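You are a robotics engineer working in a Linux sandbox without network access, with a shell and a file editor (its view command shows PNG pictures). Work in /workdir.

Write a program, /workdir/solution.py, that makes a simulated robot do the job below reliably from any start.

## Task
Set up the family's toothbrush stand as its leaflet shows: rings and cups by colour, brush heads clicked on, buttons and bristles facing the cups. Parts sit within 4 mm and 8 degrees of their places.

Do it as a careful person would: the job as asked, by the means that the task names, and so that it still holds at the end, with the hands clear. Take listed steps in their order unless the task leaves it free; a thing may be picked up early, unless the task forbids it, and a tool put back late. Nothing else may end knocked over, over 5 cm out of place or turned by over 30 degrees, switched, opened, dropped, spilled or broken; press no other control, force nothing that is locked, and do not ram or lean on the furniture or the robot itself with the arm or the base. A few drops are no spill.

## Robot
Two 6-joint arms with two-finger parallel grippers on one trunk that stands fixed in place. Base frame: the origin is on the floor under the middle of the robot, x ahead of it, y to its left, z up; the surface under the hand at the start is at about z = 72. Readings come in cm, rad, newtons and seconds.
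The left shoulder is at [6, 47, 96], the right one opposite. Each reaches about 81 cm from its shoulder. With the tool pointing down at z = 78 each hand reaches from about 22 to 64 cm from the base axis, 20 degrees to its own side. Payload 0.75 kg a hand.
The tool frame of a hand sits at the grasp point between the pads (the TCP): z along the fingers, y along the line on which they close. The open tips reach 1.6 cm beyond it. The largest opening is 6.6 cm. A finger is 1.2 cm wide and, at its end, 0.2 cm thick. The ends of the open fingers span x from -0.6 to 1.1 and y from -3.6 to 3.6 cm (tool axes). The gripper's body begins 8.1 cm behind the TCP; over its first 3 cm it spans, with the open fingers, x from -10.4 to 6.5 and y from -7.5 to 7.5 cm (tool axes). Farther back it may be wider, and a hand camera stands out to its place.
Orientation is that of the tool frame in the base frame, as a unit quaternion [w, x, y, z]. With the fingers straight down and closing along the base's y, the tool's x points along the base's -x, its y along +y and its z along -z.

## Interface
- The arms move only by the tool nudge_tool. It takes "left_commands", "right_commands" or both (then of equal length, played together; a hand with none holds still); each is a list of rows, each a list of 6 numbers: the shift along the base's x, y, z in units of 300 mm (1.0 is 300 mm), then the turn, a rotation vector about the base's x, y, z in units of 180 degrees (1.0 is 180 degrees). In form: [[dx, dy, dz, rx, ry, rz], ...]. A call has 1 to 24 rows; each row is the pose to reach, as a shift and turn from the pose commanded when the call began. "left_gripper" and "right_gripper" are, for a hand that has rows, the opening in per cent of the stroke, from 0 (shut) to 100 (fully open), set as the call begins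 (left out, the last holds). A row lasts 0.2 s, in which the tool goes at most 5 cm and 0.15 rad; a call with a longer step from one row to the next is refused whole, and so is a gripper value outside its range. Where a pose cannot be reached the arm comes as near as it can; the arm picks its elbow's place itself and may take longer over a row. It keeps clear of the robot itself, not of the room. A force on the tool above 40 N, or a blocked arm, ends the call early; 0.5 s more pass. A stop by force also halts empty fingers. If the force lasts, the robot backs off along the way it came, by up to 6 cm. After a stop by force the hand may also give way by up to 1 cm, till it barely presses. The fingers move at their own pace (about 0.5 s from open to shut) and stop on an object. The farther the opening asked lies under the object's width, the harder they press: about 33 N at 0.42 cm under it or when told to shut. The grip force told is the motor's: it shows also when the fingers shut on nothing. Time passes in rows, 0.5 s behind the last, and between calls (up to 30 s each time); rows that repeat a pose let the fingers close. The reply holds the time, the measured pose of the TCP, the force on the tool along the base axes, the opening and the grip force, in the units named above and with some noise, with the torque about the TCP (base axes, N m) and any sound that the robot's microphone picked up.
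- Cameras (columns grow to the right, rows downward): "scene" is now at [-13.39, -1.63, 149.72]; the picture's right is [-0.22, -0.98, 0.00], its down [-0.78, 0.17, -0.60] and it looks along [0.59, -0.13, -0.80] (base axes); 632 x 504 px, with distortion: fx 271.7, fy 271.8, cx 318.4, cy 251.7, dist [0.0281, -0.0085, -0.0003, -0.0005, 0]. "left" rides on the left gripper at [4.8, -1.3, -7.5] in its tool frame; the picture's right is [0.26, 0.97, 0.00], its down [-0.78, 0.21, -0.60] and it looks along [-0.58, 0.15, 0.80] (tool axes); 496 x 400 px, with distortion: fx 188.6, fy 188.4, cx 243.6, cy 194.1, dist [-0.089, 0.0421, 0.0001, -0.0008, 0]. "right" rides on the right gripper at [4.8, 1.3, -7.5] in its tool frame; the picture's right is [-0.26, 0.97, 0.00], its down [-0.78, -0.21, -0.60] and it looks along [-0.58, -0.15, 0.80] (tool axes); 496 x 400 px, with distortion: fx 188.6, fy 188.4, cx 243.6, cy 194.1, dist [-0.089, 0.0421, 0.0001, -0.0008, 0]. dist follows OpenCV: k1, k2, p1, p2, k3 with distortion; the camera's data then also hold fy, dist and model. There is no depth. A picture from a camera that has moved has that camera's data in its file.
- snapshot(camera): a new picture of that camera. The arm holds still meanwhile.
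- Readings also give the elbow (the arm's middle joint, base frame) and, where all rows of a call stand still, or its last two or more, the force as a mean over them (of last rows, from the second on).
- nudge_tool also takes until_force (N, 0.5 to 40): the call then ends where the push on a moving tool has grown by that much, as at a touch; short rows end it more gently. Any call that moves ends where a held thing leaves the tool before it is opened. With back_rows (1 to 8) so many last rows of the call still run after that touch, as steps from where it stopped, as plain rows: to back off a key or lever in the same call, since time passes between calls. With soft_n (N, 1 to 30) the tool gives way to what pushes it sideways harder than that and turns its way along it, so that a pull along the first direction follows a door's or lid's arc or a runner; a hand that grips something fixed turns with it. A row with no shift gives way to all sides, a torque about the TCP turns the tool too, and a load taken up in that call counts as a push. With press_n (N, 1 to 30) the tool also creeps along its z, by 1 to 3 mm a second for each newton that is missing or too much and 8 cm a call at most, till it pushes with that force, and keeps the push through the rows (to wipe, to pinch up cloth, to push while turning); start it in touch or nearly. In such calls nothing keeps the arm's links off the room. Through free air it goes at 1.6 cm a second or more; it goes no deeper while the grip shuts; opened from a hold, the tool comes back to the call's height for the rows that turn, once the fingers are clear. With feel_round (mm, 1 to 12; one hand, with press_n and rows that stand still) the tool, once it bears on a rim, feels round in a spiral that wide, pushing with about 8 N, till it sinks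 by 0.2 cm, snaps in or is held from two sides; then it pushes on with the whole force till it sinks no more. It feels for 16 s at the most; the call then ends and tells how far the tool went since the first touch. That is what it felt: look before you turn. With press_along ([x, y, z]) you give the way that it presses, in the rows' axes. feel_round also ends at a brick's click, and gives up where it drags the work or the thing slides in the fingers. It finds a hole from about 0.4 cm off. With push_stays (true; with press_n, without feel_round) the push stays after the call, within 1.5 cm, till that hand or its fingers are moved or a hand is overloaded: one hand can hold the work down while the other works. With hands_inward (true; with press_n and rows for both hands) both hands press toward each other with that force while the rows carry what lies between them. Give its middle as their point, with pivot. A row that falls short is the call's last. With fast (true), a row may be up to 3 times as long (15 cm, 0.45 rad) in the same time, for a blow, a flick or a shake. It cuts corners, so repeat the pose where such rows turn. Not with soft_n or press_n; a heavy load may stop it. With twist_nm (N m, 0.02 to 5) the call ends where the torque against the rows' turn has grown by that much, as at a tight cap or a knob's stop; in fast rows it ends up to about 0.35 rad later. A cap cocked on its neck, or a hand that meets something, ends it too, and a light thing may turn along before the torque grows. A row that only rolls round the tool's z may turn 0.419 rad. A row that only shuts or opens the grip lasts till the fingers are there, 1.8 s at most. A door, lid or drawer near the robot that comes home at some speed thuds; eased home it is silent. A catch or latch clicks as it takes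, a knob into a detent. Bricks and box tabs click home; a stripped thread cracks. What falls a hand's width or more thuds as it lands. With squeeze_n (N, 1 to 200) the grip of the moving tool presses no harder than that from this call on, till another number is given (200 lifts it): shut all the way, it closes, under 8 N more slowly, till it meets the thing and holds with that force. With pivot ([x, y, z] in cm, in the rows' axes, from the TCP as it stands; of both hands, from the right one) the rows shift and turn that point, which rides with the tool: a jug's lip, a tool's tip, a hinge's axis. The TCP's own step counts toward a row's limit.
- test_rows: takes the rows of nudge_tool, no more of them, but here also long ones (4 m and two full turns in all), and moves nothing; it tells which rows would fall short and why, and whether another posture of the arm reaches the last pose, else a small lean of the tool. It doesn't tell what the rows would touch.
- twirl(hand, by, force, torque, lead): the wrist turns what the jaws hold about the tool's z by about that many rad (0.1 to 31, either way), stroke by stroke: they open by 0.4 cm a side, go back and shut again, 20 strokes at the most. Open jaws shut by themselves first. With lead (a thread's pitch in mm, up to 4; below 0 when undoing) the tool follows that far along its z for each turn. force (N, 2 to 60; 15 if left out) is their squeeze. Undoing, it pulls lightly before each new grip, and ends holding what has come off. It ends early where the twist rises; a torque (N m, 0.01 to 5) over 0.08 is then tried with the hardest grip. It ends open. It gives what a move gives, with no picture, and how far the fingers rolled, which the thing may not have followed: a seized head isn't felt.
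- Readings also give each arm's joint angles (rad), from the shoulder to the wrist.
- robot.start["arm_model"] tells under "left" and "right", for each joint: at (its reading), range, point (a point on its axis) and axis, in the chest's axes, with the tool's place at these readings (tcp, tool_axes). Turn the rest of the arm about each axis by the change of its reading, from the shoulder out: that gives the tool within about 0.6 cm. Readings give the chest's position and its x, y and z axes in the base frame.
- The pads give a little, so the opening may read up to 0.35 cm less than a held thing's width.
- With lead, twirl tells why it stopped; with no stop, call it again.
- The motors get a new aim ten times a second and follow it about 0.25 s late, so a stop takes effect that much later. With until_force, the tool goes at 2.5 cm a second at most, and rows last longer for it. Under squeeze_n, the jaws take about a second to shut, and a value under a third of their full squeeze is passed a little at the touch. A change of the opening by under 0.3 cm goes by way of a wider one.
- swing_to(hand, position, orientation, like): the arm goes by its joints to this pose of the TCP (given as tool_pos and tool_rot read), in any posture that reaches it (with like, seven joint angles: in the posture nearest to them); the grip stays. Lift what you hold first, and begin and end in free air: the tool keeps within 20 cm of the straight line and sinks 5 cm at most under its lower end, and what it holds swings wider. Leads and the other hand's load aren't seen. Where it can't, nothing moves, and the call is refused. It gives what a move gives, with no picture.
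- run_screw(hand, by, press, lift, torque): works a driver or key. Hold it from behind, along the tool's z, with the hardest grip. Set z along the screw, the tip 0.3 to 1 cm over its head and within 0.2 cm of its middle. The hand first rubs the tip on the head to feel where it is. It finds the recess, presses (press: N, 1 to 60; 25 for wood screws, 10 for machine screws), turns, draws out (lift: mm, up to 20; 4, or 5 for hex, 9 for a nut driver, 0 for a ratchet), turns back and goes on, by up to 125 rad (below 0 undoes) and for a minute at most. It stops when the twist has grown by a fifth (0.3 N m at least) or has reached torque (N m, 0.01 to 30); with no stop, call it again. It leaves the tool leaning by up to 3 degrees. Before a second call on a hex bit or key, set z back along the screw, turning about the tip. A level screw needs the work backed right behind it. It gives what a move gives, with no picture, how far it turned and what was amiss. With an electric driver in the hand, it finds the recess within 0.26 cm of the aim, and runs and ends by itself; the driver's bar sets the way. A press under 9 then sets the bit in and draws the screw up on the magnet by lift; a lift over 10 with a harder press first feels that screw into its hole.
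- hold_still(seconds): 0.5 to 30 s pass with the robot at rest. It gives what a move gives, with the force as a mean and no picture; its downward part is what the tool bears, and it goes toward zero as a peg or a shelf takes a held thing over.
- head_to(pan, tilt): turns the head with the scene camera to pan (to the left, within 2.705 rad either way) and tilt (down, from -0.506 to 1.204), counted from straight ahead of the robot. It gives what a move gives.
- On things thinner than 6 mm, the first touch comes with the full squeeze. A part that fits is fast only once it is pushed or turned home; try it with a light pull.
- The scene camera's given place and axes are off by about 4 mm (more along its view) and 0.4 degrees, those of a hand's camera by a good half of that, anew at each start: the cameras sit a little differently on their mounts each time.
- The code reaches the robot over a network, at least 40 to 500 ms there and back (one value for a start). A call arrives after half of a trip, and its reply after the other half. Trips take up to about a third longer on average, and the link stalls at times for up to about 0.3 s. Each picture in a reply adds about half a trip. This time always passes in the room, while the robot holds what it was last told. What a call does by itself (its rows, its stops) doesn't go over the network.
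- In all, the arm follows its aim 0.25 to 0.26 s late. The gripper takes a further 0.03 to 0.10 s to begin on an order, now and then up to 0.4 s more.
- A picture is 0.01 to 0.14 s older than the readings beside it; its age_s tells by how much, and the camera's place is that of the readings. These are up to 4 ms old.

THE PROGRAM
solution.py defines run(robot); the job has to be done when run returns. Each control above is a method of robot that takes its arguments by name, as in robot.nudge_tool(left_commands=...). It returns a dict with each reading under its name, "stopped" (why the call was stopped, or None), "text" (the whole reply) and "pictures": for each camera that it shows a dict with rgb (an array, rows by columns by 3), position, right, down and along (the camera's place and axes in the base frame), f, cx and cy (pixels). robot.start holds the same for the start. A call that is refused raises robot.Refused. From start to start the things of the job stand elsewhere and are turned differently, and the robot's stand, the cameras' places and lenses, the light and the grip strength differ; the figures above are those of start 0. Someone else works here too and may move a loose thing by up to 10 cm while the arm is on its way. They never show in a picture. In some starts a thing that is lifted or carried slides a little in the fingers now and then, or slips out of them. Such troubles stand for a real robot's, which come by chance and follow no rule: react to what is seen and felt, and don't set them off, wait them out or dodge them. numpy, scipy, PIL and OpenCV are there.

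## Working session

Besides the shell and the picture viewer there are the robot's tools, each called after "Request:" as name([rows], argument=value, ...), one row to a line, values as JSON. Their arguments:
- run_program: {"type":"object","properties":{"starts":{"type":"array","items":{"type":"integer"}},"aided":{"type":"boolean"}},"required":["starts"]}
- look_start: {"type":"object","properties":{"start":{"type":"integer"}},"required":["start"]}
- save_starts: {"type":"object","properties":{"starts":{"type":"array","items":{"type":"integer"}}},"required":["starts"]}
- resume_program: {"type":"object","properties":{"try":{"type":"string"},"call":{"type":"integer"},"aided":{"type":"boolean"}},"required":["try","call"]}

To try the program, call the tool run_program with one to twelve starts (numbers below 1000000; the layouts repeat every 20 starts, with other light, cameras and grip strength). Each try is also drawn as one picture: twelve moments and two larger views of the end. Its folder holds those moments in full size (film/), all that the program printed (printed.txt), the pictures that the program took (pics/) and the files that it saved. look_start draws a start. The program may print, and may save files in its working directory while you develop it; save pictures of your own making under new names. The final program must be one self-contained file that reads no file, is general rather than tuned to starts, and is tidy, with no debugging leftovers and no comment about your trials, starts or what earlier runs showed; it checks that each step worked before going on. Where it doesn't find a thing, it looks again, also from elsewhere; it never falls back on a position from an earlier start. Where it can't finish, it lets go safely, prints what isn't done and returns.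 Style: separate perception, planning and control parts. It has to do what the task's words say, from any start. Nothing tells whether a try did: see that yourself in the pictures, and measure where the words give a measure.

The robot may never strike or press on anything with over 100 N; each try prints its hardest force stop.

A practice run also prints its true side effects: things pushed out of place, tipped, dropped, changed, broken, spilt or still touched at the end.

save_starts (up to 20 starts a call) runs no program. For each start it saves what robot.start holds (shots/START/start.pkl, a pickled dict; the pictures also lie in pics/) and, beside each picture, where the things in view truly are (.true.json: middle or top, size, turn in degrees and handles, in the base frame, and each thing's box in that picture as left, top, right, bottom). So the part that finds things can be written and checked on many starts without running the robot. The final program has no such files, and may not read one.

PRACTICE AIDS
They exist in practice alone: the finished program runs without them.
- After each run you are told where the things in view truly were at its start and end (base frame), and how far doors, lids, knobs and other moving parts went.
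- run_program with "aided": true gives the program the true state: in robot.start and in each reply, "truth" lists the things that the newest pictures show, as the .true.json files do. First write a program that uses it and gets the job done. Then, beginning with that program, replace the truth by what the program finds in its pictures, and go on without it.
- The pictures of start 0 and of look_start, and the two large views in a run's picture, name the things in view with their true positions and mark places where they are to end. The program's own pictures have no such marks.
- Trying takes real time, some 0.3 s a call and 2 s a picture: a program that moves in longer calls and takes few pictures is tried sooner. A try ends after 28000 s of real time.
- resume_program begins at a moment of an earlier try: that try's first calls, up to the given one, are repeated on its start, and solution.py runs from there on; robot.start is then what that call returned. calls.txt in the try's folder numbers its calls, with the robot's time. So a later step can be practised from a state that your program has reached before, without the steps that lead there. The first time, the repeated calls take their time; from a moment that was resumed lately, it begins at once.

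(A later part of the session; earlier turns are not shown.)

```bash
cd /workdir; cat src/bb_shapes.py
```

```text
# ======================================================================================
# The shapes of the parts and of the gripper
# ======================================================================================

def circle(centre, radius, count=36):
    """Points of a level circle, and their tangents."""
    angle = (np.arange(count) + 0.5) * 2 * np.pi / count
    spoke = np.c_[np.cos(angle), np.sin(angle), np.zeros(count)]
    return centre + radius * spoke, np.cross(UP, spoke)


def line(a, b, count):
    a, b = np.array(a, float), np.array(b, float)
    share = (np.arange(count)[:, None] + 0.5) / count
    return a + (b - a) * share, np.tile(unit(b - a), (count, 1))


def join(curves):
    return tuple(np.vstack(part) for part in zip(*curves))


class Shape:
    """A stack of oval sections along z, with its foot at the origin and its front toward +x.

    A section is (z, radius) or (z, half depth, half width, forward offset).  rims are the
    circles (z, radius) and seams the straight lines that show as edges besides the outline.
    plain is the range of z in which the shape is smooth and of one colour.
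    """

    def __init__(self, kind, sections, rims=(), seams=(), bore=None, step=0.25, plain=(0, 99), mark=None):
        self.kind, self.bore, self.plain, self.mark = kind, bore, plain, mark
        self.sections = np.array([s if len(s) == 4 else (s[0], s[1], s[1], 0) for s in sections], float)
        self.height = self.sections[-1, 0]
        self.radius = (self.sections[:, 1:3].max(axis=1) + np.abs(self.sections[:, 3])).max()
        self.middle = UP * self.height / 2
        self.extent = np.hypot(self.radius, self.height / 2)
        rows, slopes = [], []
        for low, high in zip(self.sections, self.sections[1:]):
            if high[0] - low[0] > 0.3 and low[0] < plain[1]:
                count = max(3, int((high[0] - low[0]) / step))
                rows += [low + (high - low) * (i + 0.7) / (count + 0.4) for i in range(count)]
                slopes += [(high - low) / (high[0] - low[0])] * count
        self.rows, self.slopes = np.array(rows), np.array(slopes)
        self.creases = join([circle(UP * z, r, int(16 + 14 * r)) for z, r in rims] + [line(*s) for s in seams])
        self.cloud = self.skin(np.linspace(0, self.height, int(self.height / 0.6) + 2), int(4 + 7 * self.radius))

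    def section_at(self, z):
        return [np.interp(z, self.sections[:, 0], self.sections[:, i]) for i in (1, 2, 3)]

    def skin(self, heights, count):
        angle = np.arange(count) * 2 * np.pi / count
        depth, width, offset = (v[:, None] for v in self.section_at(np.asarray(heights)))
        x, y = offset + depth * np.cos(angle), width * np.sin(angle)
        return np.stack([x, y, np.asarray(heights)[:, None] + 0 * x], -1).reshape(-1, 3)

    def distance(self, points):
        """About how far points lie outside the shape, taken as filled."""
        z = points[..., 2]
        best = np.inf
        for level in (z, z - 0.8):
            level = np.clip(level, 0, self.height)
            depth, width, offset = self.section_at(level)
            x, y = points[..., 0] - offset, points[..., 1]
            side = np.hypot(x, y) * (1 - 1 / np.maximum(np.hypot(x / depth, y / width), 1e-6))
            side = np.where(side > 0, np.minimum(side, np.hypot(x, np.maximum(np.abs(y) - width, 0))), side)
            gap = np.abs(z - level)
            best = np.minimum(best, np.where(gap > 0, np.hypot(np.maximum(side, 0), gap), side))
        return best

    def contains(self, points, hollow, skin=0.04):
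        z = points[..., 2]
        depth, width, offset = self.section_at(z)
        x, y = points[..., 0] - offset, points[..., 1]
        solid = (z > skin) & (z < self.height - skin) & (np.hypot(x / (depth - skin), y / (width - skin)) < 1)
        if hollow and self.bore:
            solid &= np.hypot(x, y) > np.interp(z, *zip(*self.bore)) + skin * (z > self.bore[0][0])
        return solid

    def hides(self, points, eye):
        """Which of the points the shape hides from the eye; both in the shape's frame."""
        way = unit(eye - points)
        reach = 2 * self.extent * np.linspace(0.1, 1, 40) ** 2
        own = np.linalg.norm(points - self.middle, axis=1).max() < self.extent + 0.1
        if not own:
            level = np.maximum((way[:, :2] ** 2).sum(axis=1), 1e-6)
            nearest = np.clip(-(points[:, :2] * way[:, :2]).sum(axis=1) / level, 0, None)
            reach = nearest[:, None] + np.linspace(-1, 1, 15) * self.radius / np.sqrt(level)[:, None]
            reach = np.clip(reach, 0.15, np.linalg.norm(eye - points, axis=1)[:, None])
        return self.contains(points[:, None] + way[:, None] * np.atleast_2d(reach)[..., None], own).any(axis=1)

    def outline(self, eye):
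        """Where the sight lines from the eye graze the shape: points and tangents."""
        z, depth, width, offset = self.rows.T
        _, d_depth, d_width, d_offset = self.slopes.T
        angle = np.linspace(0, 2 * np.pi, 49)[:, None]
        cos, sin, rise = np.cos(angle), np.sin(angle), eye[2] - z
        facing = (width * cos * (eye[0] - offset - depth * cos - (d_offset + d_depth * cos) * rise)
                  + depth * sin * (eye[1] - width * sin - d_width * sin * rise))
        k, i = np.nonzero(facing[:-1] * facing[1:] < 0)
        at = (k + facing[k, i] / (facing[k, i] - facing[k + 1, i])) * 2 * np.pi / 48
        cos, sin = np.cos(at), np.sin(at)
        points = np.c_[offset[i] + depth[i] * cos, width[i] * sin, z[i]]
        return points, unit(np.c_[d_offset[i] + d_depth[i] * cos, d_width[i] * sin, np.ones(len(i))])

    def edges(self, eye):
        points, tangents = join([self.outline(eye), self.creases])
        seen = ~self.hides(points, eye)
        return points[seen], tangents[seen]


class Mark:
    """Patches of another colour that tell a part's front.

    Patches and what may hide them are studs that point forward (back, front, y, z, radius).  tone rates
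    pixels from 0 to 1 as being of the mark, within a window (half width, half height, distance from the axis).
    slide: how far along the axis the mark may lie from where the part's outline puts it.
    """

    def __init__(self, patches, others, window, tone, slide):
        self.studs = np.array(patches + others, np.float32)
        self.patches, self.window, self.tone, self.slide = len(patches), window, tone, slide
        self.middle = UP * self.studs[:self.patches, 3].mean()

    def seen(self, eye, points):
        """Whether the sight lines through the points first meet a patch; all in the part's frame."""
        back, front, y, z, radius = (self.studs - np.r_[eye[0], eye, 0]).astype(np.float32).T[..., None, None]
        dx, dy, dz = np.moveaxis(points - eye + 1e-6, -1, 0).astype(np.float32)
        square = dy * dy + dz * dz
        nearest = (y * dy + z * dz) / square
        depth = nearest ** 2 - (y * y + z * z - radius ** 2) / square
        half = np.sqrt(np.maximum(depth, 0))
        enter = np.maximum(nearest - half, np.minimum(back / dx, front / dx))
        enter[(depth < 0) | (enter > np.minimum(nearest + half, np.maximum(back / dx, front / dx)))] = np.inf
        return enter[:self.patches].min(axis=0) < enter[self.patches:].min(axis=0)


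def darkness(rgb):
    light = rgb.sum(axis=-1)
    return 2.2 - 2.8 * light / np.percentile(light + 1, 80, axis=0)


def blueness(rgb):
    blue = (rgb[..., 2] - rgb[..., 0]) / (rgb[..., 0] + 100)
    return 1.8 * blue / max(np.percentile(blue, 96), 0.05) - 0.15


class Stand:
    """The stand, with its origin at the mouth of the middle socket and the cups' wells toward -x."""

    PLACES = (12.35, 5.15, -5.15, -12.35)
    SOCKET_FLOOR, DECK, WELL_FLOOR, TRAY, TABLE = -1.7, -1.0, -1.6, -2.3, -3.2
    FRONT, LABELS, WELLS, STEP, BACK, HALF_WIDTH = -11.3, -10.0, -6.4, -2.9, 2.8, 16.0
    middle = np.array([-3.0, 0, 0])

    def __init__(self):
        curves = [circle((0, 0, 0), 1.77)]
        for y in self.PLACES:
            curves += [circle((0, y, 0), 1.57), circle((0, y, 0), 1.96), circle((self.WELLS, y, self.DECK), 2.5)]
            corners = [(self.LABELS + 0.6 * a, y + 2.2 * b, self.DECK) for a, b in ((1, 1), (1, -1), (-1, -1), (-1, 1))]
            curves += [line(a, b, 8) for a, b in zip(corners, corners[1:] + corners)]
        self.creases = join(curves)

    def top(self, points, margin=0.0):
        x, inside = points[..., 0], np.abs(points[..., 1]) < self.HALF_WIDTH + margin
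        inside &= (x > self.FRONT - margin) & (x < self.BACK + margin)
        return np.where(inside, np.where(x > self.STEP - margin, 0, self.DECK), -np.inf)

    def edges(self, eye):
        return self.creases


COLOURS = ("blue", "pink", "green", "yellow")
STAND = Stand()
SHOULDER, NECK_TOP, CLICK, CAP = 11.8, 12.7, 0.9, 2.5
BUTTON = Mark([(1.15, 1.28, -0.02, 8.3, 0.5)], [(-1.1, 1.1, 0, 8.3, 1.2)], (0.95, 1.0, 0.8), darkness, 0.08)
BRISTLES = Mark([(0.2, 1.04, y, z, 0.15) for y in (-0.3, 0, 0.3) for z in (6.2, 6.9)],
                [(0.2, 1.04, y, 6.55, 0.15) for y in (-0.3, 0, 0.3)] + [(0.2, 1.04, y, z, 0.15) for y in (-0.15, 0.15) for z in (5.85, 7.25)]
                + [(-0.3, 0.2, 0, z, 0.6) for z in (5.95, 6.5, 7)], (1.7, 1.5, 0), blueness, 0.4)
HANDLE = Shape("handle", [(0, 1.27), (8, 1.27), (10.4, 1.245), (SHOULDER - 0.1, 1.19), (SHOULDER, 1.15), (SHOULDER + 0.01, 0.69),
                          (NECK_TOP - 0.1, 0.69), (NECK_TOP, 0.55), (NECK_TOP + 0.01, 0.18), (14.4, 0.18)],
               rims=[(0.03, 1.26), (SHOULDER - 0.03, 1.19), (SHOULDER + 0.02, 0.69), (NECK_TOP - 0.03, 0.63)], mark=BUTTON)
RING = Shape("ring", [(0, 1.16), (0.9, 1.16)], rims=[(0.02, 1.15), (0.88, 1.15), (0.8, 0.72)],
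             bore=[(0, 0.72), (0.8, 0.72), (0.9, 0.82)], step=0.2)
HEAD = Shape("head", [(0, 0.69), (1.85, 0.69), (3, 0.54), (4.1, 0.33), (5.3, 0.29), (5.5, 0.8, 0.6, 0.5), (7.3, 0.8, 0.6, 0.5),
                      (7.6, 0.25)], rims=[(0.02, 0.68)], step=0.2, plain=(0, 5.3), mark=BRISTLES)
TUBE = Shape("tube", [(0, 1.5), (CAP, 1.5), (4, 1.42, 1.56, 0), (8, 0.92, 1.9, 0), (12.7, 0.1, 2.25, 0)],
             rims=[(0.02, 1.49), (CAP, 1.5)], seams=[((0, -2.1, 12.7), (0, 2.1, 12.7), 16)], step=0.35, plain=(CAP, 12.7))
CUP = Shape("cup", [(0, 2.25), (7.8, 2.9)], rims=[(0.02, 2.24), (7.77, 2.9), (7.8, 2.72)],
            bore=[(0.3, -1), (0.31, 2.1), (7.8, 2.72)], step=0.3)


class Hand:
    """The gripper at a pose, as convex pieces."""

    FINGER = [[(x, y, 1.55) for x in (-0.12, 0.87) for y in (0, 0.15)]
              + [(1.45, 0, -1.2), (-0.65, 0, -1.2), (2.05, 0.35, -4.1), (1.95, 2.35, -3.9), (-1.6, 0.5, -6.1), (-1.6, 2.5, -6.1)],
              [(x, y, z) for x, z in ((2, -4), (2.5, -4.5), (2.7, -5.1), (2.5, -5.7), (2, -6.1), (-1, -6)) for y in (0.45, 2.5)],
              [(x, y, z) for x in (-1.5, 2) for y in (0.6, 2.65) for z in (-6, -8.5)]]
    PAD = [(x, y, z) for x in (-0.6, 0.9) for y in (0, 0.25) for z in (1.55, -1.2)]
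    BODY = [((-3.2, 2.7), (-7.5, 7.5), (-8.1, -12)), ((-3.5, 3.5), (-4, 4), (-12, -16)),
            ((-12.4, -3), (-2.5, 2.5), (-9, -15)), ((2.7, 6.5), (-3, 3), (-7.3, -10.5))]

    def __init__(self, tool, opening):
        self.tool, self.back = tool, inverse(tool)
        self.planes, self.firsts, corners = self.pieces(round(opening, 1))
        self.corners, self.opening = apply(tool, corners), opening

    def balls(self):
        """Balls (x, y, z, radius) that cover the hand."""
        balls = [(0.3, side * (self.opening / 2 + y), z, r) for side in (-1, 1) for y, z, r in ((0.3, 0, 1.6), (1, -3, 2.3), (1.5, -6.5, 3))]
        balls = np.array(balls + [(0, y, -10, 4.3) for y in (-5, 0, 5)] + [(4.6, 0, -9, 3.9), (-6, 0, -12, 4.5), (-10, 0, -12, 4.5), (0, 0, -15, 4.5)])
        return np.c_[apply(self.tool, balls[:, :3]), balls[:, 3]]

    @classmethod
    def fingers(cls, opening, more=()):
        return [(np.array(piece) + [0, opening / 2, 0]) * [1, side, 1] for piece in cls.FINGER + list(more) for side in (-1, 1)]

    @classmethod
    @cache
    def pieces(cls, opening):
        pieces = cls.fingers(opening, [cls.PAD]) + [np.array(list(itertools.product(*box))) for box in cls.BODY]
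        planes = [np.unique(ConvexHull(piece).equations.round(4), axis=0) for piece in pieces]
        return np.vstack(planes), np.cumsum([0] + [len(p) for p in planes[:-1]]), np.vstack(pieces)

    def heights(self, points):
        return apply(self.back, points) @ self.planes[:, :3].T + self.planes[:, 3]

    def distance(self, points):
        return np.maximum.reduceat(self.heights(points), self.firsts, axis=1).min(axis=1)

    def hides(self, points, eye):
        a, b = self.heights(points) - 0.08, self.heights(eye[None]) - 0.08
        cut = a / (a - b + 1e-9)
        enter = np.maximum.reduceat(np.where(a > 0, np.where(b > 0, 2, cut), 0), self.firsts, axis=1)
        leave = np.minimum.reduceat(np.where((b > 0) & (a <= 0), cut, 1), self.firsts, axis=1)
        return (enter < leave).any(axis=1)


class Balls:
    """Something bulky, such as an arm, as balls (x, y, z, radius)."""

    def __init__(self, balls):
        self.centres, self.radii = balls[:, :3], balls[:, 3]

    def hides(self, points, eye):
        way, offsets = points - eye, self.centres - eye
        share = np.clip(way @ offsets.T / (way ** 2).sum(axis=1)[:, None], 0, 1)
        return (np.linalg.norm(share[..., None] * way[:, None] - offsets, axis=-1) < self.radii).any(axis=1)


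# ======================================================================================
# What is known of the table
# ======================================================================================

class Part:
    """A thing of the job.  Its pose is None while it isn't found; place is its index on the stand.

    It is seated once it was seen to sit in its place, studied if its front was seen from close by before
    it was put there, and faint if a mere glance can't tell that it is there.  misses are the tool poses
    at which the fingers failed to get hold of it.
    """

    def __init__(self, shape, colour, pose=None, place=None):
        self.shape, self.colour, self.pose, self.place = shape, colour, pose, place
        self.seated = self.clicked = self.studied = self.faint = False
        self.misses = []

    def __str__(self):
        return self.shape.kind if self.colour == "pale" else f"{self.colour} {self.shape.kind}"

    @property
    def middle(self):
        return apply(self.pose, self.shape.middle)

    @property
    def cloud(self):
        return apply(self.pose, self.shape.cloud)

    def distance(self, points):
        return self.shape.distance(apply(inverse(self.pose), points))

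    def hides(self, points, eye):
        back = inverse(self.pose)
        return self.shape.hides(apply(back, points), apply(back, eye))


class World:
    """The stand, the tray, the parts, and points on everything else that stands about."""

    def __init__(self):
        self.stand = self.tray = self.tray_size = None
        self.clutter = self.pins = np.zeros((0, 3))
        self.parts = ([Part(HANDLE, "pale") for _ in COLOURS] + [Part(RING, c, place=i) for i, c in enumerate(COLOURS)]
                      + [Part(HEAD, "pale") for _ in COLOURS] + [Part(TUBE, "orange", place=0)]
                      + [Part(CUP, c, place=i) for i, c in enumerate(COLOURS)])

    def known(self, *but):
        return [part for part in self.parts if part.pose is not None and part not in but]

    def seated(self, shape, place):
        return next((p for p in self.parts if p.shape is shape and p.seated and p.place == place), None)

    def assign(self, part, place):
        for other in self.parts:
            if other.shape is part.shape and other.place == place:
                other.place = None
        part.place = place

    def bearer(self, part):
        """The handle that a ring or a head goes on."""
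        return self.seated(HANDLE, part.place) if part.shape in (RING, HEAD) else None

    def fixed(self, part):
        """A part and what turns with it."""
        return [part, self.bearer(part)] if part.clicked else [part]

    def has_place(self, shape, place):
        """Whether all that has to be on a place before this shape is there."""
        return place is not None and all(self.seated(below, place) for below in {RING: [HANDLE], HEAD: [HANDLE, RING]}.get(shape, []))

    def stack(self, part):
        """A part and the seated parts that make one brush with it, from the bottom up."""
        shapes = (HANDLE, RING, HEAD) if part.shape in (HANDLE, RING, HEAD) else (part.shape,)
        return list(filter(None, (part if shape is part.shape else self.seated(shape, part.place) for shape in shapes)))

    def on_stand(self, points, margin=0.0):
        return np.isfinite(STAND.top(apply(inverse(self.stand), points), margin))

    def inside_tray(self, points):
        """How far within the tray's edge the points lie."""
        return (self.tray_size - np.abs(apply(inverse(self.tray), points)[..., :2])).min(axis=-1)

    def tray_edge(self):
        """Balls (x, y, z, radius) along the tray's edge."""
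        corners = np.c_[(self.tray_size - 0.2) * [(1, 1), (-1, 1), (-1, -1), (1, -1), (1, 1)], np.full(5, -0.3)]
        points = apply(self.tray, join([line(a, b, 100) for a, b in itertools.pairwise(corners)])[0])
        return np.c_[points, np.full(len(points), 0.28)]

    def ground(self, points, margin=0.0):
        """The height of the table, the tray or the stand under the points."""
        below = np.where(self.inside_tray(points) > -margin, STAND.TRAY, STAND.TABLE)
        return self.stand[2, 3] + np.maximum(below, STAND.top(apply(inverse(self.stand), points), margin))

    def hides(self, points, eye):
        """Points in a socket or a well are out of sight."""
        return points[:, 2] < self.stand[2, 3] + STAND.top(apply(inverse(self.stand), points)) - 0.25

    def goal(self, part, place=None, bearer=None):
        """Where a part comes to rest, by the pose of what bears it: its handle or else the stand.

        A head that has yet to click on is lined up with its handle, for from then on they turn as one.
        """
        place = part.place if place is None else place
        if part.shape in (RING, HEAD):
            handle = self.seated(HANDLE, place).pose if bearer is None else bearer
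            if part.shape is HEAD and not part.clicked:
                return upright(apply(handle, UP * (NECK_TOP + CLICK)), yaw_of(handle))
            return upright(apply(handle, UP * (SHOULDER if part.shape is RING else NECK_TOP)), yaw_of(self.stand) + np.pi)
        y = STAND.PLACES[place]
        foot = {HANDLE: (0, y, STAND.SOCKET_FLOOR), TUBE: (0, 0, STAND.SOCKET_FLOOR), CUP: (STAND.WELLS, y, STAND.WELL_FLOOR)}
        return (self.stand if bearer is None else bearer) @ upright(foot[part.shape], np.pi)
```

```bash
cd /workdir; cat src/d_fit.py src/a_head.py; cat dev/dbg.py dev/rec.py dev/lib.py; cat build.py
```

```text
# ======================================================================================
# Perception: fitting a shape's edges to pictures
# ======================================================================================

def freedom(shift, turn, axes=np.eye(3)):
    """The expected shifts and turns along and about three axes, as columns of six numbers."""
    columns = np.kron(np.eye(2), axes) * np.r_[np.broadcast_to(shift, 3), np.broadcast_to(turn, 3)]
    return columns[:, np.abs(columns).sum(axis=0) > 0]


class Traces:
    """The picture edges found across each edge point of a shape, in one view."""

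    STEP = 0.5

    def __init__(self, view, shape, pose, pivot, columns, reach, screens):
        points, tangents = shape.edges(apply(inverse(pose), view.position))
        points, tangents = apply(pose, points), tangents @ pose[:3, :3].T
        seen = view.sees(points, screens)
        points, tangents = points[seen], tangents[seen]
        self.view, self.count, self.pixels = view, len(points), view.project(points)
        if self.count < 6:
            return
        along = unit(view.project(points + 0.01 * tangents) - self.pixels)
        self.normals = along[:, ::-1] * [1, -1]
        slope = np.stack([((view.project(points + 0.01 * axis) - self.pixels) * self.normals).sum(axis=1) / 0.01
                          for axis in np.eye(3)], -1)
        spoke = points - pose[:3, 3]
        spoke -= 0.9 * np.outer(spoke @ pose[:3, 2] - getattr(shape, "height", 0) / 2, pose[:3, 2])
        outward = np.sign((slope * spoke).sum(axis=1))
        self.rows = np.c_[slope, np.cross(points - pivot, slope)] @ columns
        self.nuisance = np.c_[slope * view.doubt, outward * 0.2]
        reach = np.clip(reach * np.median(np.linalg.norm(self.rows, axis=1)), 2, 40)
        self.offsets = np.arange(-int(reach / self.STEP) - 1, int(reach / self.STEP) + 2) * self.STEP
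        spots = self.pixels[:, None] + self.normals[:, None] * self.offsets[:, None]
        gx, gy = (sample(g, spots, cv2.INTER_CUBIC) for g in view.gradients)
        across = np.linalg.norm(gx * self.normals[:, :1, None] + gy * self.normals[:, 1:, None], axis=2)
        slant = np.linalg.norm(gx * along[:, :1, None] + gy * along[:, 1:, None], axis=2)
        left, mid, right = across[:, :-2], across[:, 1:-1], across[:, 2:]
        peak = (mid >= left) & (mid > right) & view.shows(spots[:, 1:-1])
        clean = np.maximum(mid - 1.2 * slant[:, 1:-1] - 1.5, 0) * peak
        self.strength = clean / (clean + 5)
        self.places = self.offsets[1:-1] + self.STEP * (right - left) / np.maximum(2 * (2 * mid - left - right), 1e-6) * peak

    def table(self, width):
        """For each point and each offset, how well a picture edge lies there."""
        table = self.strength.copy()
        for k in range(1, min(int(2.5 * width / self.STEP) + 1, table.shape[1])):
            fall = np.exp(-0.5 * (k * self.STEP / width) ** 2)
            table[:, k:] = np.maximum(table[:, k:], self.strength[:, :-k] * fall)
            table[:, :-k] = np.maximum(table[:, :-k], self.strength[:, k:] * fall)
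        return np.pad(table, ((0, 0), (1, 1)))

    def score(self, table, trials):
        index = np.clip(np.rint((trials @ self.rows.T - self.offsets[0]) / self.STEP), 0, table.shape[1] - 1)
        return table[np.arange(self.count), index.astype(int)].sum(axis=1)

    def nearest(self, expected, width):
        """The edge that best answers each point: its offset and its weight."""
        merit = self.strength * np.exp(-0.5 * ((self.places - expected[:, None]) / width) ** 2)
        best = (np.arange(self.count), merit.argmax(axis=1))
        return self.places[best], merit[best]


class Fit:
    """Moves a shape, within its freedom, till its edges lie on those in the views.

    support tells how well they then do, and mark how well the shape's front was seen.
    """

    def __init__(self, shape, pose, views, columns, pivot=None, screens=(), search=True):
        self.pose, self.support, self.count, self.slips, self.mark = pose, 0.0, 0, {}, 0.0
        self.covariance = columns @ columns.T
        pivot = apply(pose, shape.middle) if pivot is None else np.asarray(pivot)
        value = np.zeros(columns.shape[1])
        for reach in ((2.5, 0.6) if search else ()) + (0, 0, 0):
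            traces = [Traces(v, shape, self.pose, pivot + columns[:3] @ value, columns, reach, screens) for v in views]
            self.traces = [t for t in traces if t.count >= 6]
            if not self.traces:
                self.pose, self.support, self.count, self.slips = pose, 0.0, 0, {}
                return
            value = value + (self.search(value, reach / 2.5) if reach else self.settle(value))
            move = columns @ value
            self.pose = make_pose(pivot + move[:3], rotation(move[3:])) @ make_pose(-pivot) @ pose
        self.covariance = columns @ np.linalg.inv(self.hessian) @ columns.T

    @property
    def spread(self):
        return np.sqrt(np.linalg.eigvalsh(self.covariance[:3, :3])[-1])

    @property
    def merit(self):
        return self.support + 0.2 * self.mark

    def aligned(self, view):
        """The view, shifted so that the shape lies just where the view shows it."""
        return view.moved(-self.slips[view], 0.02) if view in self.slips else view

    def search(self, value, size):
        """Random trials round the best few so far, in ever closer rounds."""
        chance = np.random.default_rng(0)
        best = np.zeros((1, len(value)))
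        scale = np.median(np.concatenate([np.linalg.norm(t.rows, axis=1) for t in self.traces]))
        sway = np.sqrt(np.mean(np.vstack([t.rows for t in self.traces]) ** 2, axis=0))
        for share in (1.2, 0.4, 0.2, 0.1, 0.05):
            width = float(np.clip(0.2 * share * size * scale, 0.6, 2.0))
            steps = np.minimum(size, share * size * scale / np.maximum(sway, 1e-6)) if share < 1 else share * size
            trials = np.repeat(best, 500 // len(best) * (3 if share > 1 else 1), axis=0)
            trials = np.vstack([best, trials + chance.normal(size=trials.shape) * steps])
            merit = sum(t.score(t.table(width), trials) for t in self.traces) / sum(t.count for t in self.traces)
            merit -= 0.008 * ((trials + value) ** 2).sum(axis=1)
            best = trials[np.argsort(-merit)[:12]]
        return best[0]

    def settle(self, value):
        """Weighted least squares; each view may be off as a whole by its doubt."""
        step, slips = np.zeros(len(value)), [np.zeros(4) for _ in self.traces]
        for width in (1.3, 0.9, 0.7):
            hessian, gradient, parts, self.merits = np.eye(len(value)), -value.copy(), [], []
            for trace, slip in zip(self.traces, slips):
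                place, weight = trace.nearest(trace.rows @ step + trace.nuisance @ slip, width)
                self.merits.append(weight)
                weight = weight / 0.6 ** 2
                own = np.linalg.inv(np.eye(4) + trace.nuisance.T @ (trace.nuisance * weight[:, None]))
                shared = trace.rows.T @ (trace.nuisance * weight[:, None])
                pull = trace.nuisance.T @ (place * weight)
                hessian += trace.rows.T @ (trace.rows * weight[:, None]) - shared @ own @ shared.T
                gradient += trace.rows.T @ (place * weight) - shared @ own @ pull
                parts.append((own, shared, pull))
            step = np.linalg.solve(hessian, gradient)
            slips = [own @ (pull - shared.T @ step) for own, shared, pull in parts]
        self.hessian, self.count = hessian, sum(t.count for t in self.traces)
        self.support = float(np.concatenate(self.merits).mean())
        self.slips = {t.view: slip[:3] * t.view.doubt for t, slip in zip(self.traces, slips)}
        return step


def patient_fit(shape, pose, views, columns, **options):
    """A fit within the expected freedom or, where that does poorly, within a much wider one."""
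    fit = Fit(shape, pose, views, columns, **options)
    wide = Fit(shape, pose, views, 3 * columns, **options) if fit.support < 0.45 else fit
    return wide if wide.support > fit.support + 0.05 else fit


def bearing_of(view, pose):
    """How far to the side of a part's front a camera is."""
    eye = apply(inverse(pose), view.position)
    return np.arctan2(eye[1], eye[0])


def turn_to_mark(shape, pose, views, screens=(), reach=np.pi):
    """Turns a pose about its axis till the shape's mark lies as in the views; also gives how well it does.

    The views that face the mark tell the turn most finely, and count most.
    """
    mark, patches, slides = shape.mark, [], np.arange(-shape.mark.slide, shape.mark.slide + 0.01, 0.08)
    for view in views:
        eye = apply(inverse(pose), view.position)
        pixel = np.linalg.norm(eye - mark.middle) / view.focal
        step = np.clip(0.65 * pixel, 0.05, 0.1)
        across, upward = (step * np.arange(-int(half / step), int(half / step) + 1) for half in mark.window[:2])
        side = unit(np.cross(UP, eye - mark.middle))
        rise = np.cross(unit(eye - mark.middle), side)
        points = mark.middle + across[:, None] * side + upward[:, None, None] * rise + np.cross(side, UP) * mark.window[2]
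        seen = view.sees(apply(pose, points).reshape(-1, 3), screens).reshape(points.shape[:2])
        if seen.mean() > 0.5:
            tone = np.clip(mark.tone(sample(view.balanced, view.project(apply(pose, points)))), 0, 1)
            rolls = np.rint(slides * rise[2] / step).astype(int)
            weights, tones = (np.array([np.roll(x, -k, axis=0) for k in rolls]) for x in (seen * (step / (pixel + 0.05)) ** 2, tone))
            patches.append((eye, points, tones, weights, 0.6 * pixel / step))

    def merits(angle, shares):
        turn, shared, own = rotation(UP * angle), 0 * slides, 1e-9
        for (eye, points, tones, weights, blur), share in zip(patches, shares):
            paint = cv2.GaussianBlur(mark.seen(eye @ turn, points @ turn).astype(np.float32), (0, 0), blur)
            shared = shared + share * (2 * paint * tones * weights).sum(axis=(1, 2))
            own = own + share * ((paint ** 2 + tones ** 2) * weights).sum(axis=(1, 2))
        return shared / own

    coarse = max(np.arange(-reach, reach + 0.01, rad(10)), key=lambda angle: merits(angle, np.ones(len(patches))).max())
    facing = [np.exp(-(wrap(np.arctan2(eye[1], eye[0]) - coarse) / rad(30)) ** 2) + 0.02 for eye, *_ in patches]
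    angles = coarse + rad(np.arange(-16, 17, 2))
    best = max(np.transpose([merits(angle, facing) for angle in angles]), key=np.max)
    weights = np.maximum(best - best.max() + 0.02, 0)
    return pose @ upright((0, 0, 0), angles @ weights / weights.sum()), best.max()
"""Sets up the family toothbrush stand: handles, name rings, brush heads, toothpaste, cups.

Lengths are in cm and angles in rad.  A pose is a 4 x 4 matrix in the base frame.
"""
import copy
import itertools
from collections import Counter, namedtuple
from functools import cache, cached_property

import cv2
import numpy as np
from scipy.spatial import ConvexHull, KDTree
from scipy.spatial.distance import cdist
from scipy.spatial.transform import Rotation



DEBUG = {}
real_print = print


def print(*args):
    with open("log.txt", "a") as file:
        real_print(*args, file=file)


def angles(T):
    return 'h%.0f t%.0f%s' % (np.degrees(np.arctan2(-T[0, 1], T[1, 1])), np.degrees(np.arccos(-T[2, 2])), 'F' if T[2, 0] > .05 else '')


def dump(job, tag):
    import pickle
    w = job.world
    DEBUG.setdefault("dumps", []).append(dict(tag=tag, call=len(DEBUG["recorder"].log), stand=w.stand, tray=w.tray, tray_size=w.tray_size, clutter=w.clutter,
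        parts=[(p.pose, p.place, p.seated) for p in w.parts], clicked=[p.clicked for p in w.parts], eyes=[(e.errors, e.gain) for e in [a.eye for a in job.rig.arms] + [job.rig.head]], bias=[a.bias for a in job.rig.arms]))
    pickle.dump(DEBUG["dumps"], open("dumps.pkl", "wb"))


def setback(job):
    DEBUG["setbacks"] = DEBUG.get("setbacks", 0) + 1
    print("   at", DEBUG["t"], len(DEBUG["recorder"].log))
    if DEBUG["setbacks"] > 8 or DEBUG["t"] > 2600:
        raise RuntimeError("dev cap")


class Recorder:
    def __init__(self, robot):
        self.robot, self.start, self.Refused, self.log = robot, robot.start, robot.Refused, [("start", {}, self.strip(robot.start))]

    def strip(self, reply):
        return {k: ({c: {**p, "rgb": cv2.imencode(".png", p["rgb"], [cv2.IMWRITE_PNG_COMPRESSION, 1])[1]} for c, p in v.items()} if k == "pictures" else v) for k, v in reply.items()}

    def __getattr__(self, name):
        def call(**args):
            try:
                reply = getattr(self.robot, name)(**args)
            except self.Refused as error:
                self.log.append((name, args, str(error)))
                raise
            self.log.append((name, args, self.strip(reply)))
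            return reply
        return call


real_run = run


def run(robot):
    import pickle, traceback
    recorder = Recorder(robot)
    DEBUG["recorder"] = recorder
    try:
        real_run(recorder)
    except Exception:
        print(traceback.format_exc())
    pickle.dump(recorder.log, open("log.pkl", "wb"))
import glob,pickle,sys,time
sys.path.insert(0,'/workdir/dev')
for _f in sorted(glob.glob('/workdir/src/*.py')): exec(compile(open(_f).read(),_f,'exec'))
from mo import montage
DEBUG={}
np.set_printoptions(precision=3,suppress=True,linewidth=170)
def setup(st):
    chest=make_pose(st['chest position'],np.array(st['chest axes']).T)
    chains={s:Chain(st['arm_model'][s],chest) for s in SIDES}
    eyes={s:Eye(st['pictures'][s],chains[s],chains[s].forward(np.array(st['arm_model'][s]['at'])[Chain.JOINTS])) for s in SIDES}
    eyes['scene']=Eye(st['pictures']['scene'])
    return chains,eyes
def old_views(path,eyes=None):
    L=pickle.load(open(path+'/log.pkl','rb'));V=[]
    for k,s,p,R,r in L:
        if k=='start':
            st=r;last=r;off=p
            if eyes is None: chains,eyes=setup(st)
        if k=='go':last=r
        if k=='snap':
            v=View(r['pictures'][s],eyes[s],None if s=='scene' else np.array(last[s+'_joint angles'])[Chain.JOINTS],last.get(s+'_opening'));v.side=s;V.append(v)
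    for s in SIDES:
        W=[v for v in V if v.side==s]
        m=np.percentile([v.rgb.max(2) for v in W],70,axis=0)<85
        for v in W:v.blocked=m
    return st,off,eyes,V
def ortho(v,c,w,h,ppc=60,normal=None):
    """picture resampled on the vertical plane through c facing the camera; returns BGR with cm ticks"""
    c=np.array(c,float);d=v.position-c;d[2]=0;d=unit(d) if normal is None else np.array(normal,float);s=np.cross(UP,d)
    xs=(np.arange(int(w*ppc))-w*ppc/2)/ppc;zs=-(np.arange(int(h*ppc))-h*ppc/2)/ppc
    P=c+xs[None,:,None]*s+zs[:,None,None]*UP
    uv=v.project(P).astype(np.float32);im=cv2.remap(v.rgb[...,::-1].copy(),uv[...,0],uv[...,1],cv2.INTER_CUBIC)
    for z in np.arange(np.ceil((c[2]-h/2)*2),(c[2]+h/2)*2)/2:
        y=int(round((c[2]+h/2-z)*ppc));cv2.line(im,(0,y),(12,y),(0,0,255))
        if z==int(z):cv2.putText(im,'%d'%z,(14,y+4),0,.4,(0,0,255))
    for x in np.arange(-int(w),int(w)+1)/2:
        u=int(round((x+w/2)*ppc));cv2.line(im,(u,im.shape[0]-(16 if x==0 else 8)),(u,im.shape[0]),(0,0,255))
    return im
def plan(v,c,w,h,ppc=30):
    c=np.array(c,float);ys=-(np.arange(int(w*ppc))-w*ppc/2)/ppc;xs=-(np.arange(int(h*ppc))-h*ppc/2)/ppc
    P=c+ys[None,:,None]*np.array([0,1,0])+xs[:,None,None]*np.array([1,0,0])
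    uv=v.project(P).astype(np.float32);im=cv2.remap(v.rgb[...,::-1].copy(),uv[...,0],uv[...,1],cv2.INTER_CUBIC)
    k=1 if w<20 else 2 if w<50 else 5
    for x in np.arange(np.ceil((c[0]-h/2)/k),(c[0]+h/2)/k)*k:
        y=int(round((c[0]+h/2-x)*ppc));cv2.line(im,(0,y),(12,y),(0,0,255));cv2.putText(im,'%d'%x,(14,y+4),0,.4,(0,0,255))
    for x in np.arange(np.ceil((c[1]-w/2)/k),(c[1]+w/2)/k)*k:
        u=int(round((c[1]+w/2-x)*ppc));cv2.line(im,(u,0),(u,10),(0,0,255));cv2.putText(im,'%d'%x,(u-6,22),0,.4,(0,0,255))
    return im
import json
def truth(n):
    f=glob.glob(f'/workdir/shots/{n%20}/pics/*scene*.true.json')[0]
    return json.load(open(f))['things']
def shape_of(name):
    return HANDLE if 'handle' in name else RING if 'ring' in name else CUP if 'cup' in name else TUBE if 'tube' in name else HEAD
def true_pose(t):
    s=shape_of(t['name']);return upright(np.array(t['centre'])-s.middle,rad(t['yaw']-90))
def overlay(v,items,centre=None,half=None,size=300,margin=1.25):
    """items: (shape,pose); crop around the first"""
    pts=[]
    for s,p in items:
        P,_=s.edges(apply(inverse(p),v.position));pts.append(v.project(apply(p,P)))
    if centre is None:
        q=np.clip(pts[0],0,[v.rgb.shape[1],v.rgb.shape[0]]);centre=(q.min(0)+q.max(0))/2;half=max(10,(q.max(0)-q.min(0)).max()/2*margin)
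    k=size/2/half
    M=np.array([[k,0,size/2-k*centre[0]],[0,k,size/2-k*centre[1]]])
    im=cv2.warpAffine(v.rgb[...,::-1].copy(),M,(size,size),flags=cv2.INTER_CUBIC)
    for j,P in enumerate(pts):
        for u in P@M[:,:2].T+M[:,2]:
            if np.abs(u).max()<5000: cv2.circle(im,tuple(np.rint(u*16).astype(int)),12,[(0,0,255),(0,255,0),(255,0,255)][j%3],-1,cv2.LINE_AA,4)
    return im
def plot(series,out,W=1500,H=170):
    ims=[]
    for name,ys in series:
        im=np.full((H,W,3),255,np.uint8);lo=min(y.min() for y in ys);hi=max(y.max() for y in ys)
        for y,c in zip(ys,[(0,0,255),(255,0,0),(0,160,0),(0,0,0)]):
            P=np.c_[np.linspace(5,W-5,len(y)),H-5-(y-lo)/(hi-lo)*(H-10)].astype(np.int32);cv2.polylines(im,[P],False,c,1,cv2.LINE_AA)
            for p in P:cv2.circle(im,tuple(p),2,c,-1)
        cv2.putText(im,'%s %.1f..%.1f'%(name,lo,hi),(5,15),0,.5,(0,0,0));im[-1]=0;ims.append(im)
    cv2.imwrite(out,np.vstack(ims))
def load(path):
    L=pickle.load(open(path+'/log.pkl','rb'))
    for name,args,r in L:
        if isinstance(r,dict) and 'pictures' in r:
            r['pictures']={k:Lazy(p) for k,p in r['pictures'].items()}
    return L
class Lazy(dict):
    def __getitem__(s,k):
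        v=dict.__getitem__(s,k);return cv2.imdecode(v,1) if k=='rgb' else v
def new_views(path,upto=None):
    L=load(path);st=L[0][2];chains,eyes=setup(st);V=[];last=st
    for name,args,r in L[1:upto]:
        if not isinstance(r,dict):continue
        if name=='snapshot':
            s=args['camera']
            v=View(r['pictures'][s],eyes[s],None if s=='scene' else np.array(last[s+'_joint angles'])[Chain.JOINTS],last.get(s+'_opening'));v.side=s;V.append(v)
        else:last=r
    return st,eyes,V
def calibrated(path,upto=None):
    L=load(path);st=L[0][2];arms={s:Arm(s,st) for s in SIDES};head=Eye(st['pictures']['scene']);V=[]
    for name,args,r in L[1:upto]:
        if not isinstance(r,dict):continue
        if name=='snapshot':
            s=args['camera'];p=r['pictures'][s]
            v=View(p,head) if s=='scene' else View(p,arms[s].eye,arms[s].reading,arms[s].opening);v.side=s;V.append(v)
        else:
            for a in arms.values():a.read(r)
    import os
    eyes=[arms['left'].eye,arms['right'].eye,head]
    if os.path.exists(path+'/cal.npy'):
        e=np.load(path+'/cal.npy')
        for eye,x in zip(eyes,np.split(e,[15,30])):eye.correct(x)
        for v in V:v.update()
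    else:
        c=Calibration(eyes)
        for v in V[:19]:c.add(v)
        c.solve();np.save(path+'/cal.npy',np.concatenate([e.errors for e in eyes]))
        for v in V:v.update()
    return st,arms,V
def compare(w,n):
    out=[]
    for t in truth(n):
        c=np.array(t['centre']);sh=shape_of(t['name'])
        P=[p for p in w.known() if p.shape is sh and (p.colour=='pale' or p.colour in t['name'])]
        if not P:out.append('%s MISSING'%t['name']);continue
        def mid(p):
            q=p.cloud;return (q.min(0)+q.max(0))/2 if sh is HEAD else p.middle
        p=min(P,key=lambda p:np.linalg.norm(mid(p)-c));e=(mid(p)-c)*10
        yaw=np.degrees(wrap(yaw_of(p.pose)-rad(t['yaw']-90)))
        if sh is TUBE:yaw=(yaw+90)%180-90
        out.append('%s%s(%.0f %.0f %.0f%s%s)'%(sh.kind[:2],p.colour[0].upper() if p.colour!='pale' else '',*e,' y%.0f'%yaw if sh in(HANDLE,HEAD,TUBE) else '',' L%.0f'%np.degrees(lean_of(p.pose)) if lean_of(p.pose)>.05 else ''))
    return ' '.join(out)
def top_map(w,k=6):
    im=np.full((70*k,115*k,3),255,np.uint8);f=lambda P:np.c_[(56-P[:,1])*k,(85-P[:,0])*k].astype(int)
    cv2.polylines(im,[f(apply(w.tray,np.array([[1,1,0],[1,-1,0],[-1,-1,0],[-1,1,0]])*np.r_[w.tray_size,0]))],True,(0,0,0))
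    C=w.clutter[np.argsort(w.clutter[:,2])]
    for u,z in zip(f(C),C[:,2]):cv2.circle(im,tuple(u),2,tuple(map(int,cv2.applyColorMap(np.uint8([[np.clip((z-72)*11,0,255)]]),cv2.COLORMAP_JET)[0,0])),-1)
    for u in f(apply(w.stand,STAND.creases[0])):im[u[1],u[0]]=0
    for p in w.known():
        for u in f(p.cloud):cv2.circle(im,tuple(u),1,dict(blue=(255,0,0),pink=(200,100,255),green=(0,170,0),yellow=(0,200,220),orange=(0,120,255),pale=(120,120,120))[p.colour],-1)
    return im
def replay(path,k=0):
    """log, arms with the calibration of dump k, world of dump k"""
    L=load(path);st=L[0][2];arms={s:Arm(s,st) for s in SIDES};head=Eye(st['pictures']['scene'])
    D=pickle.load(open(path+'/dumps.pkl','rb'));d=D[k]
    for eye,(e,g) in zip([arms['left'].eye,arms['right'].eye,head],d['eyes']):eye.correct(e);eye.gain=g
    w=World();w.stand,w.tray,w.tray_size,w.clutter=d['stand'],d['tray'],d['tray_size'],d['clutter']
    for p,(pose,place,seated) in zip(w.parts,d['parts']):p.pose,p.place,p.seated=pose,place,seated
    for a,b in zip(arms.values(),d['bias']):a.bias=b
    return L,arms,head,w
def at(L,arms,i):
    while not isinstance(L[i][2],dict) or 'left_joint angles' not in L[i][2]: i-=1
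    for a in arms.values():a.read(L[i][2])
def view_at(L,arms,head,i):
    s=L[i][1]['camera'];p=L[i][2]['pictures'][s];at(L,arms,i)
    return View(p,head) if s=='scene' else View(p,arms[s].eye,arms[s].reading,arms[s].opening)
SHAPES=dict(handle=HANDLE,ring=RING,head=HEAD,tube=TUBE,cup=CUP)
def _shape(k):return SHAPES[k]
Shape.__reduce__=lambda s:(_shape,(s.kind,))
import glob,sys,re
mode=sys.argv[1] if len(sys.argv)>1 else 'dev'
src=''.join(open(f).read() for f in sorted(glob.glob('/workdir/src/*.py')))
if mode=='final':
    src=''.join(l for l in src.splitlines(True) if '#DBG' not in l)
else:
    src+=open('/workdir/dev/dbg.py').read()
    if mode!='dev': src+=open(mode).read()
    src+=open('/workdir/dev/rec.py').read()
open('/workdir/solution.py','w').write(src);compile(src,'solution.py','exec');print(len(src.splitlines()),'lines')
```

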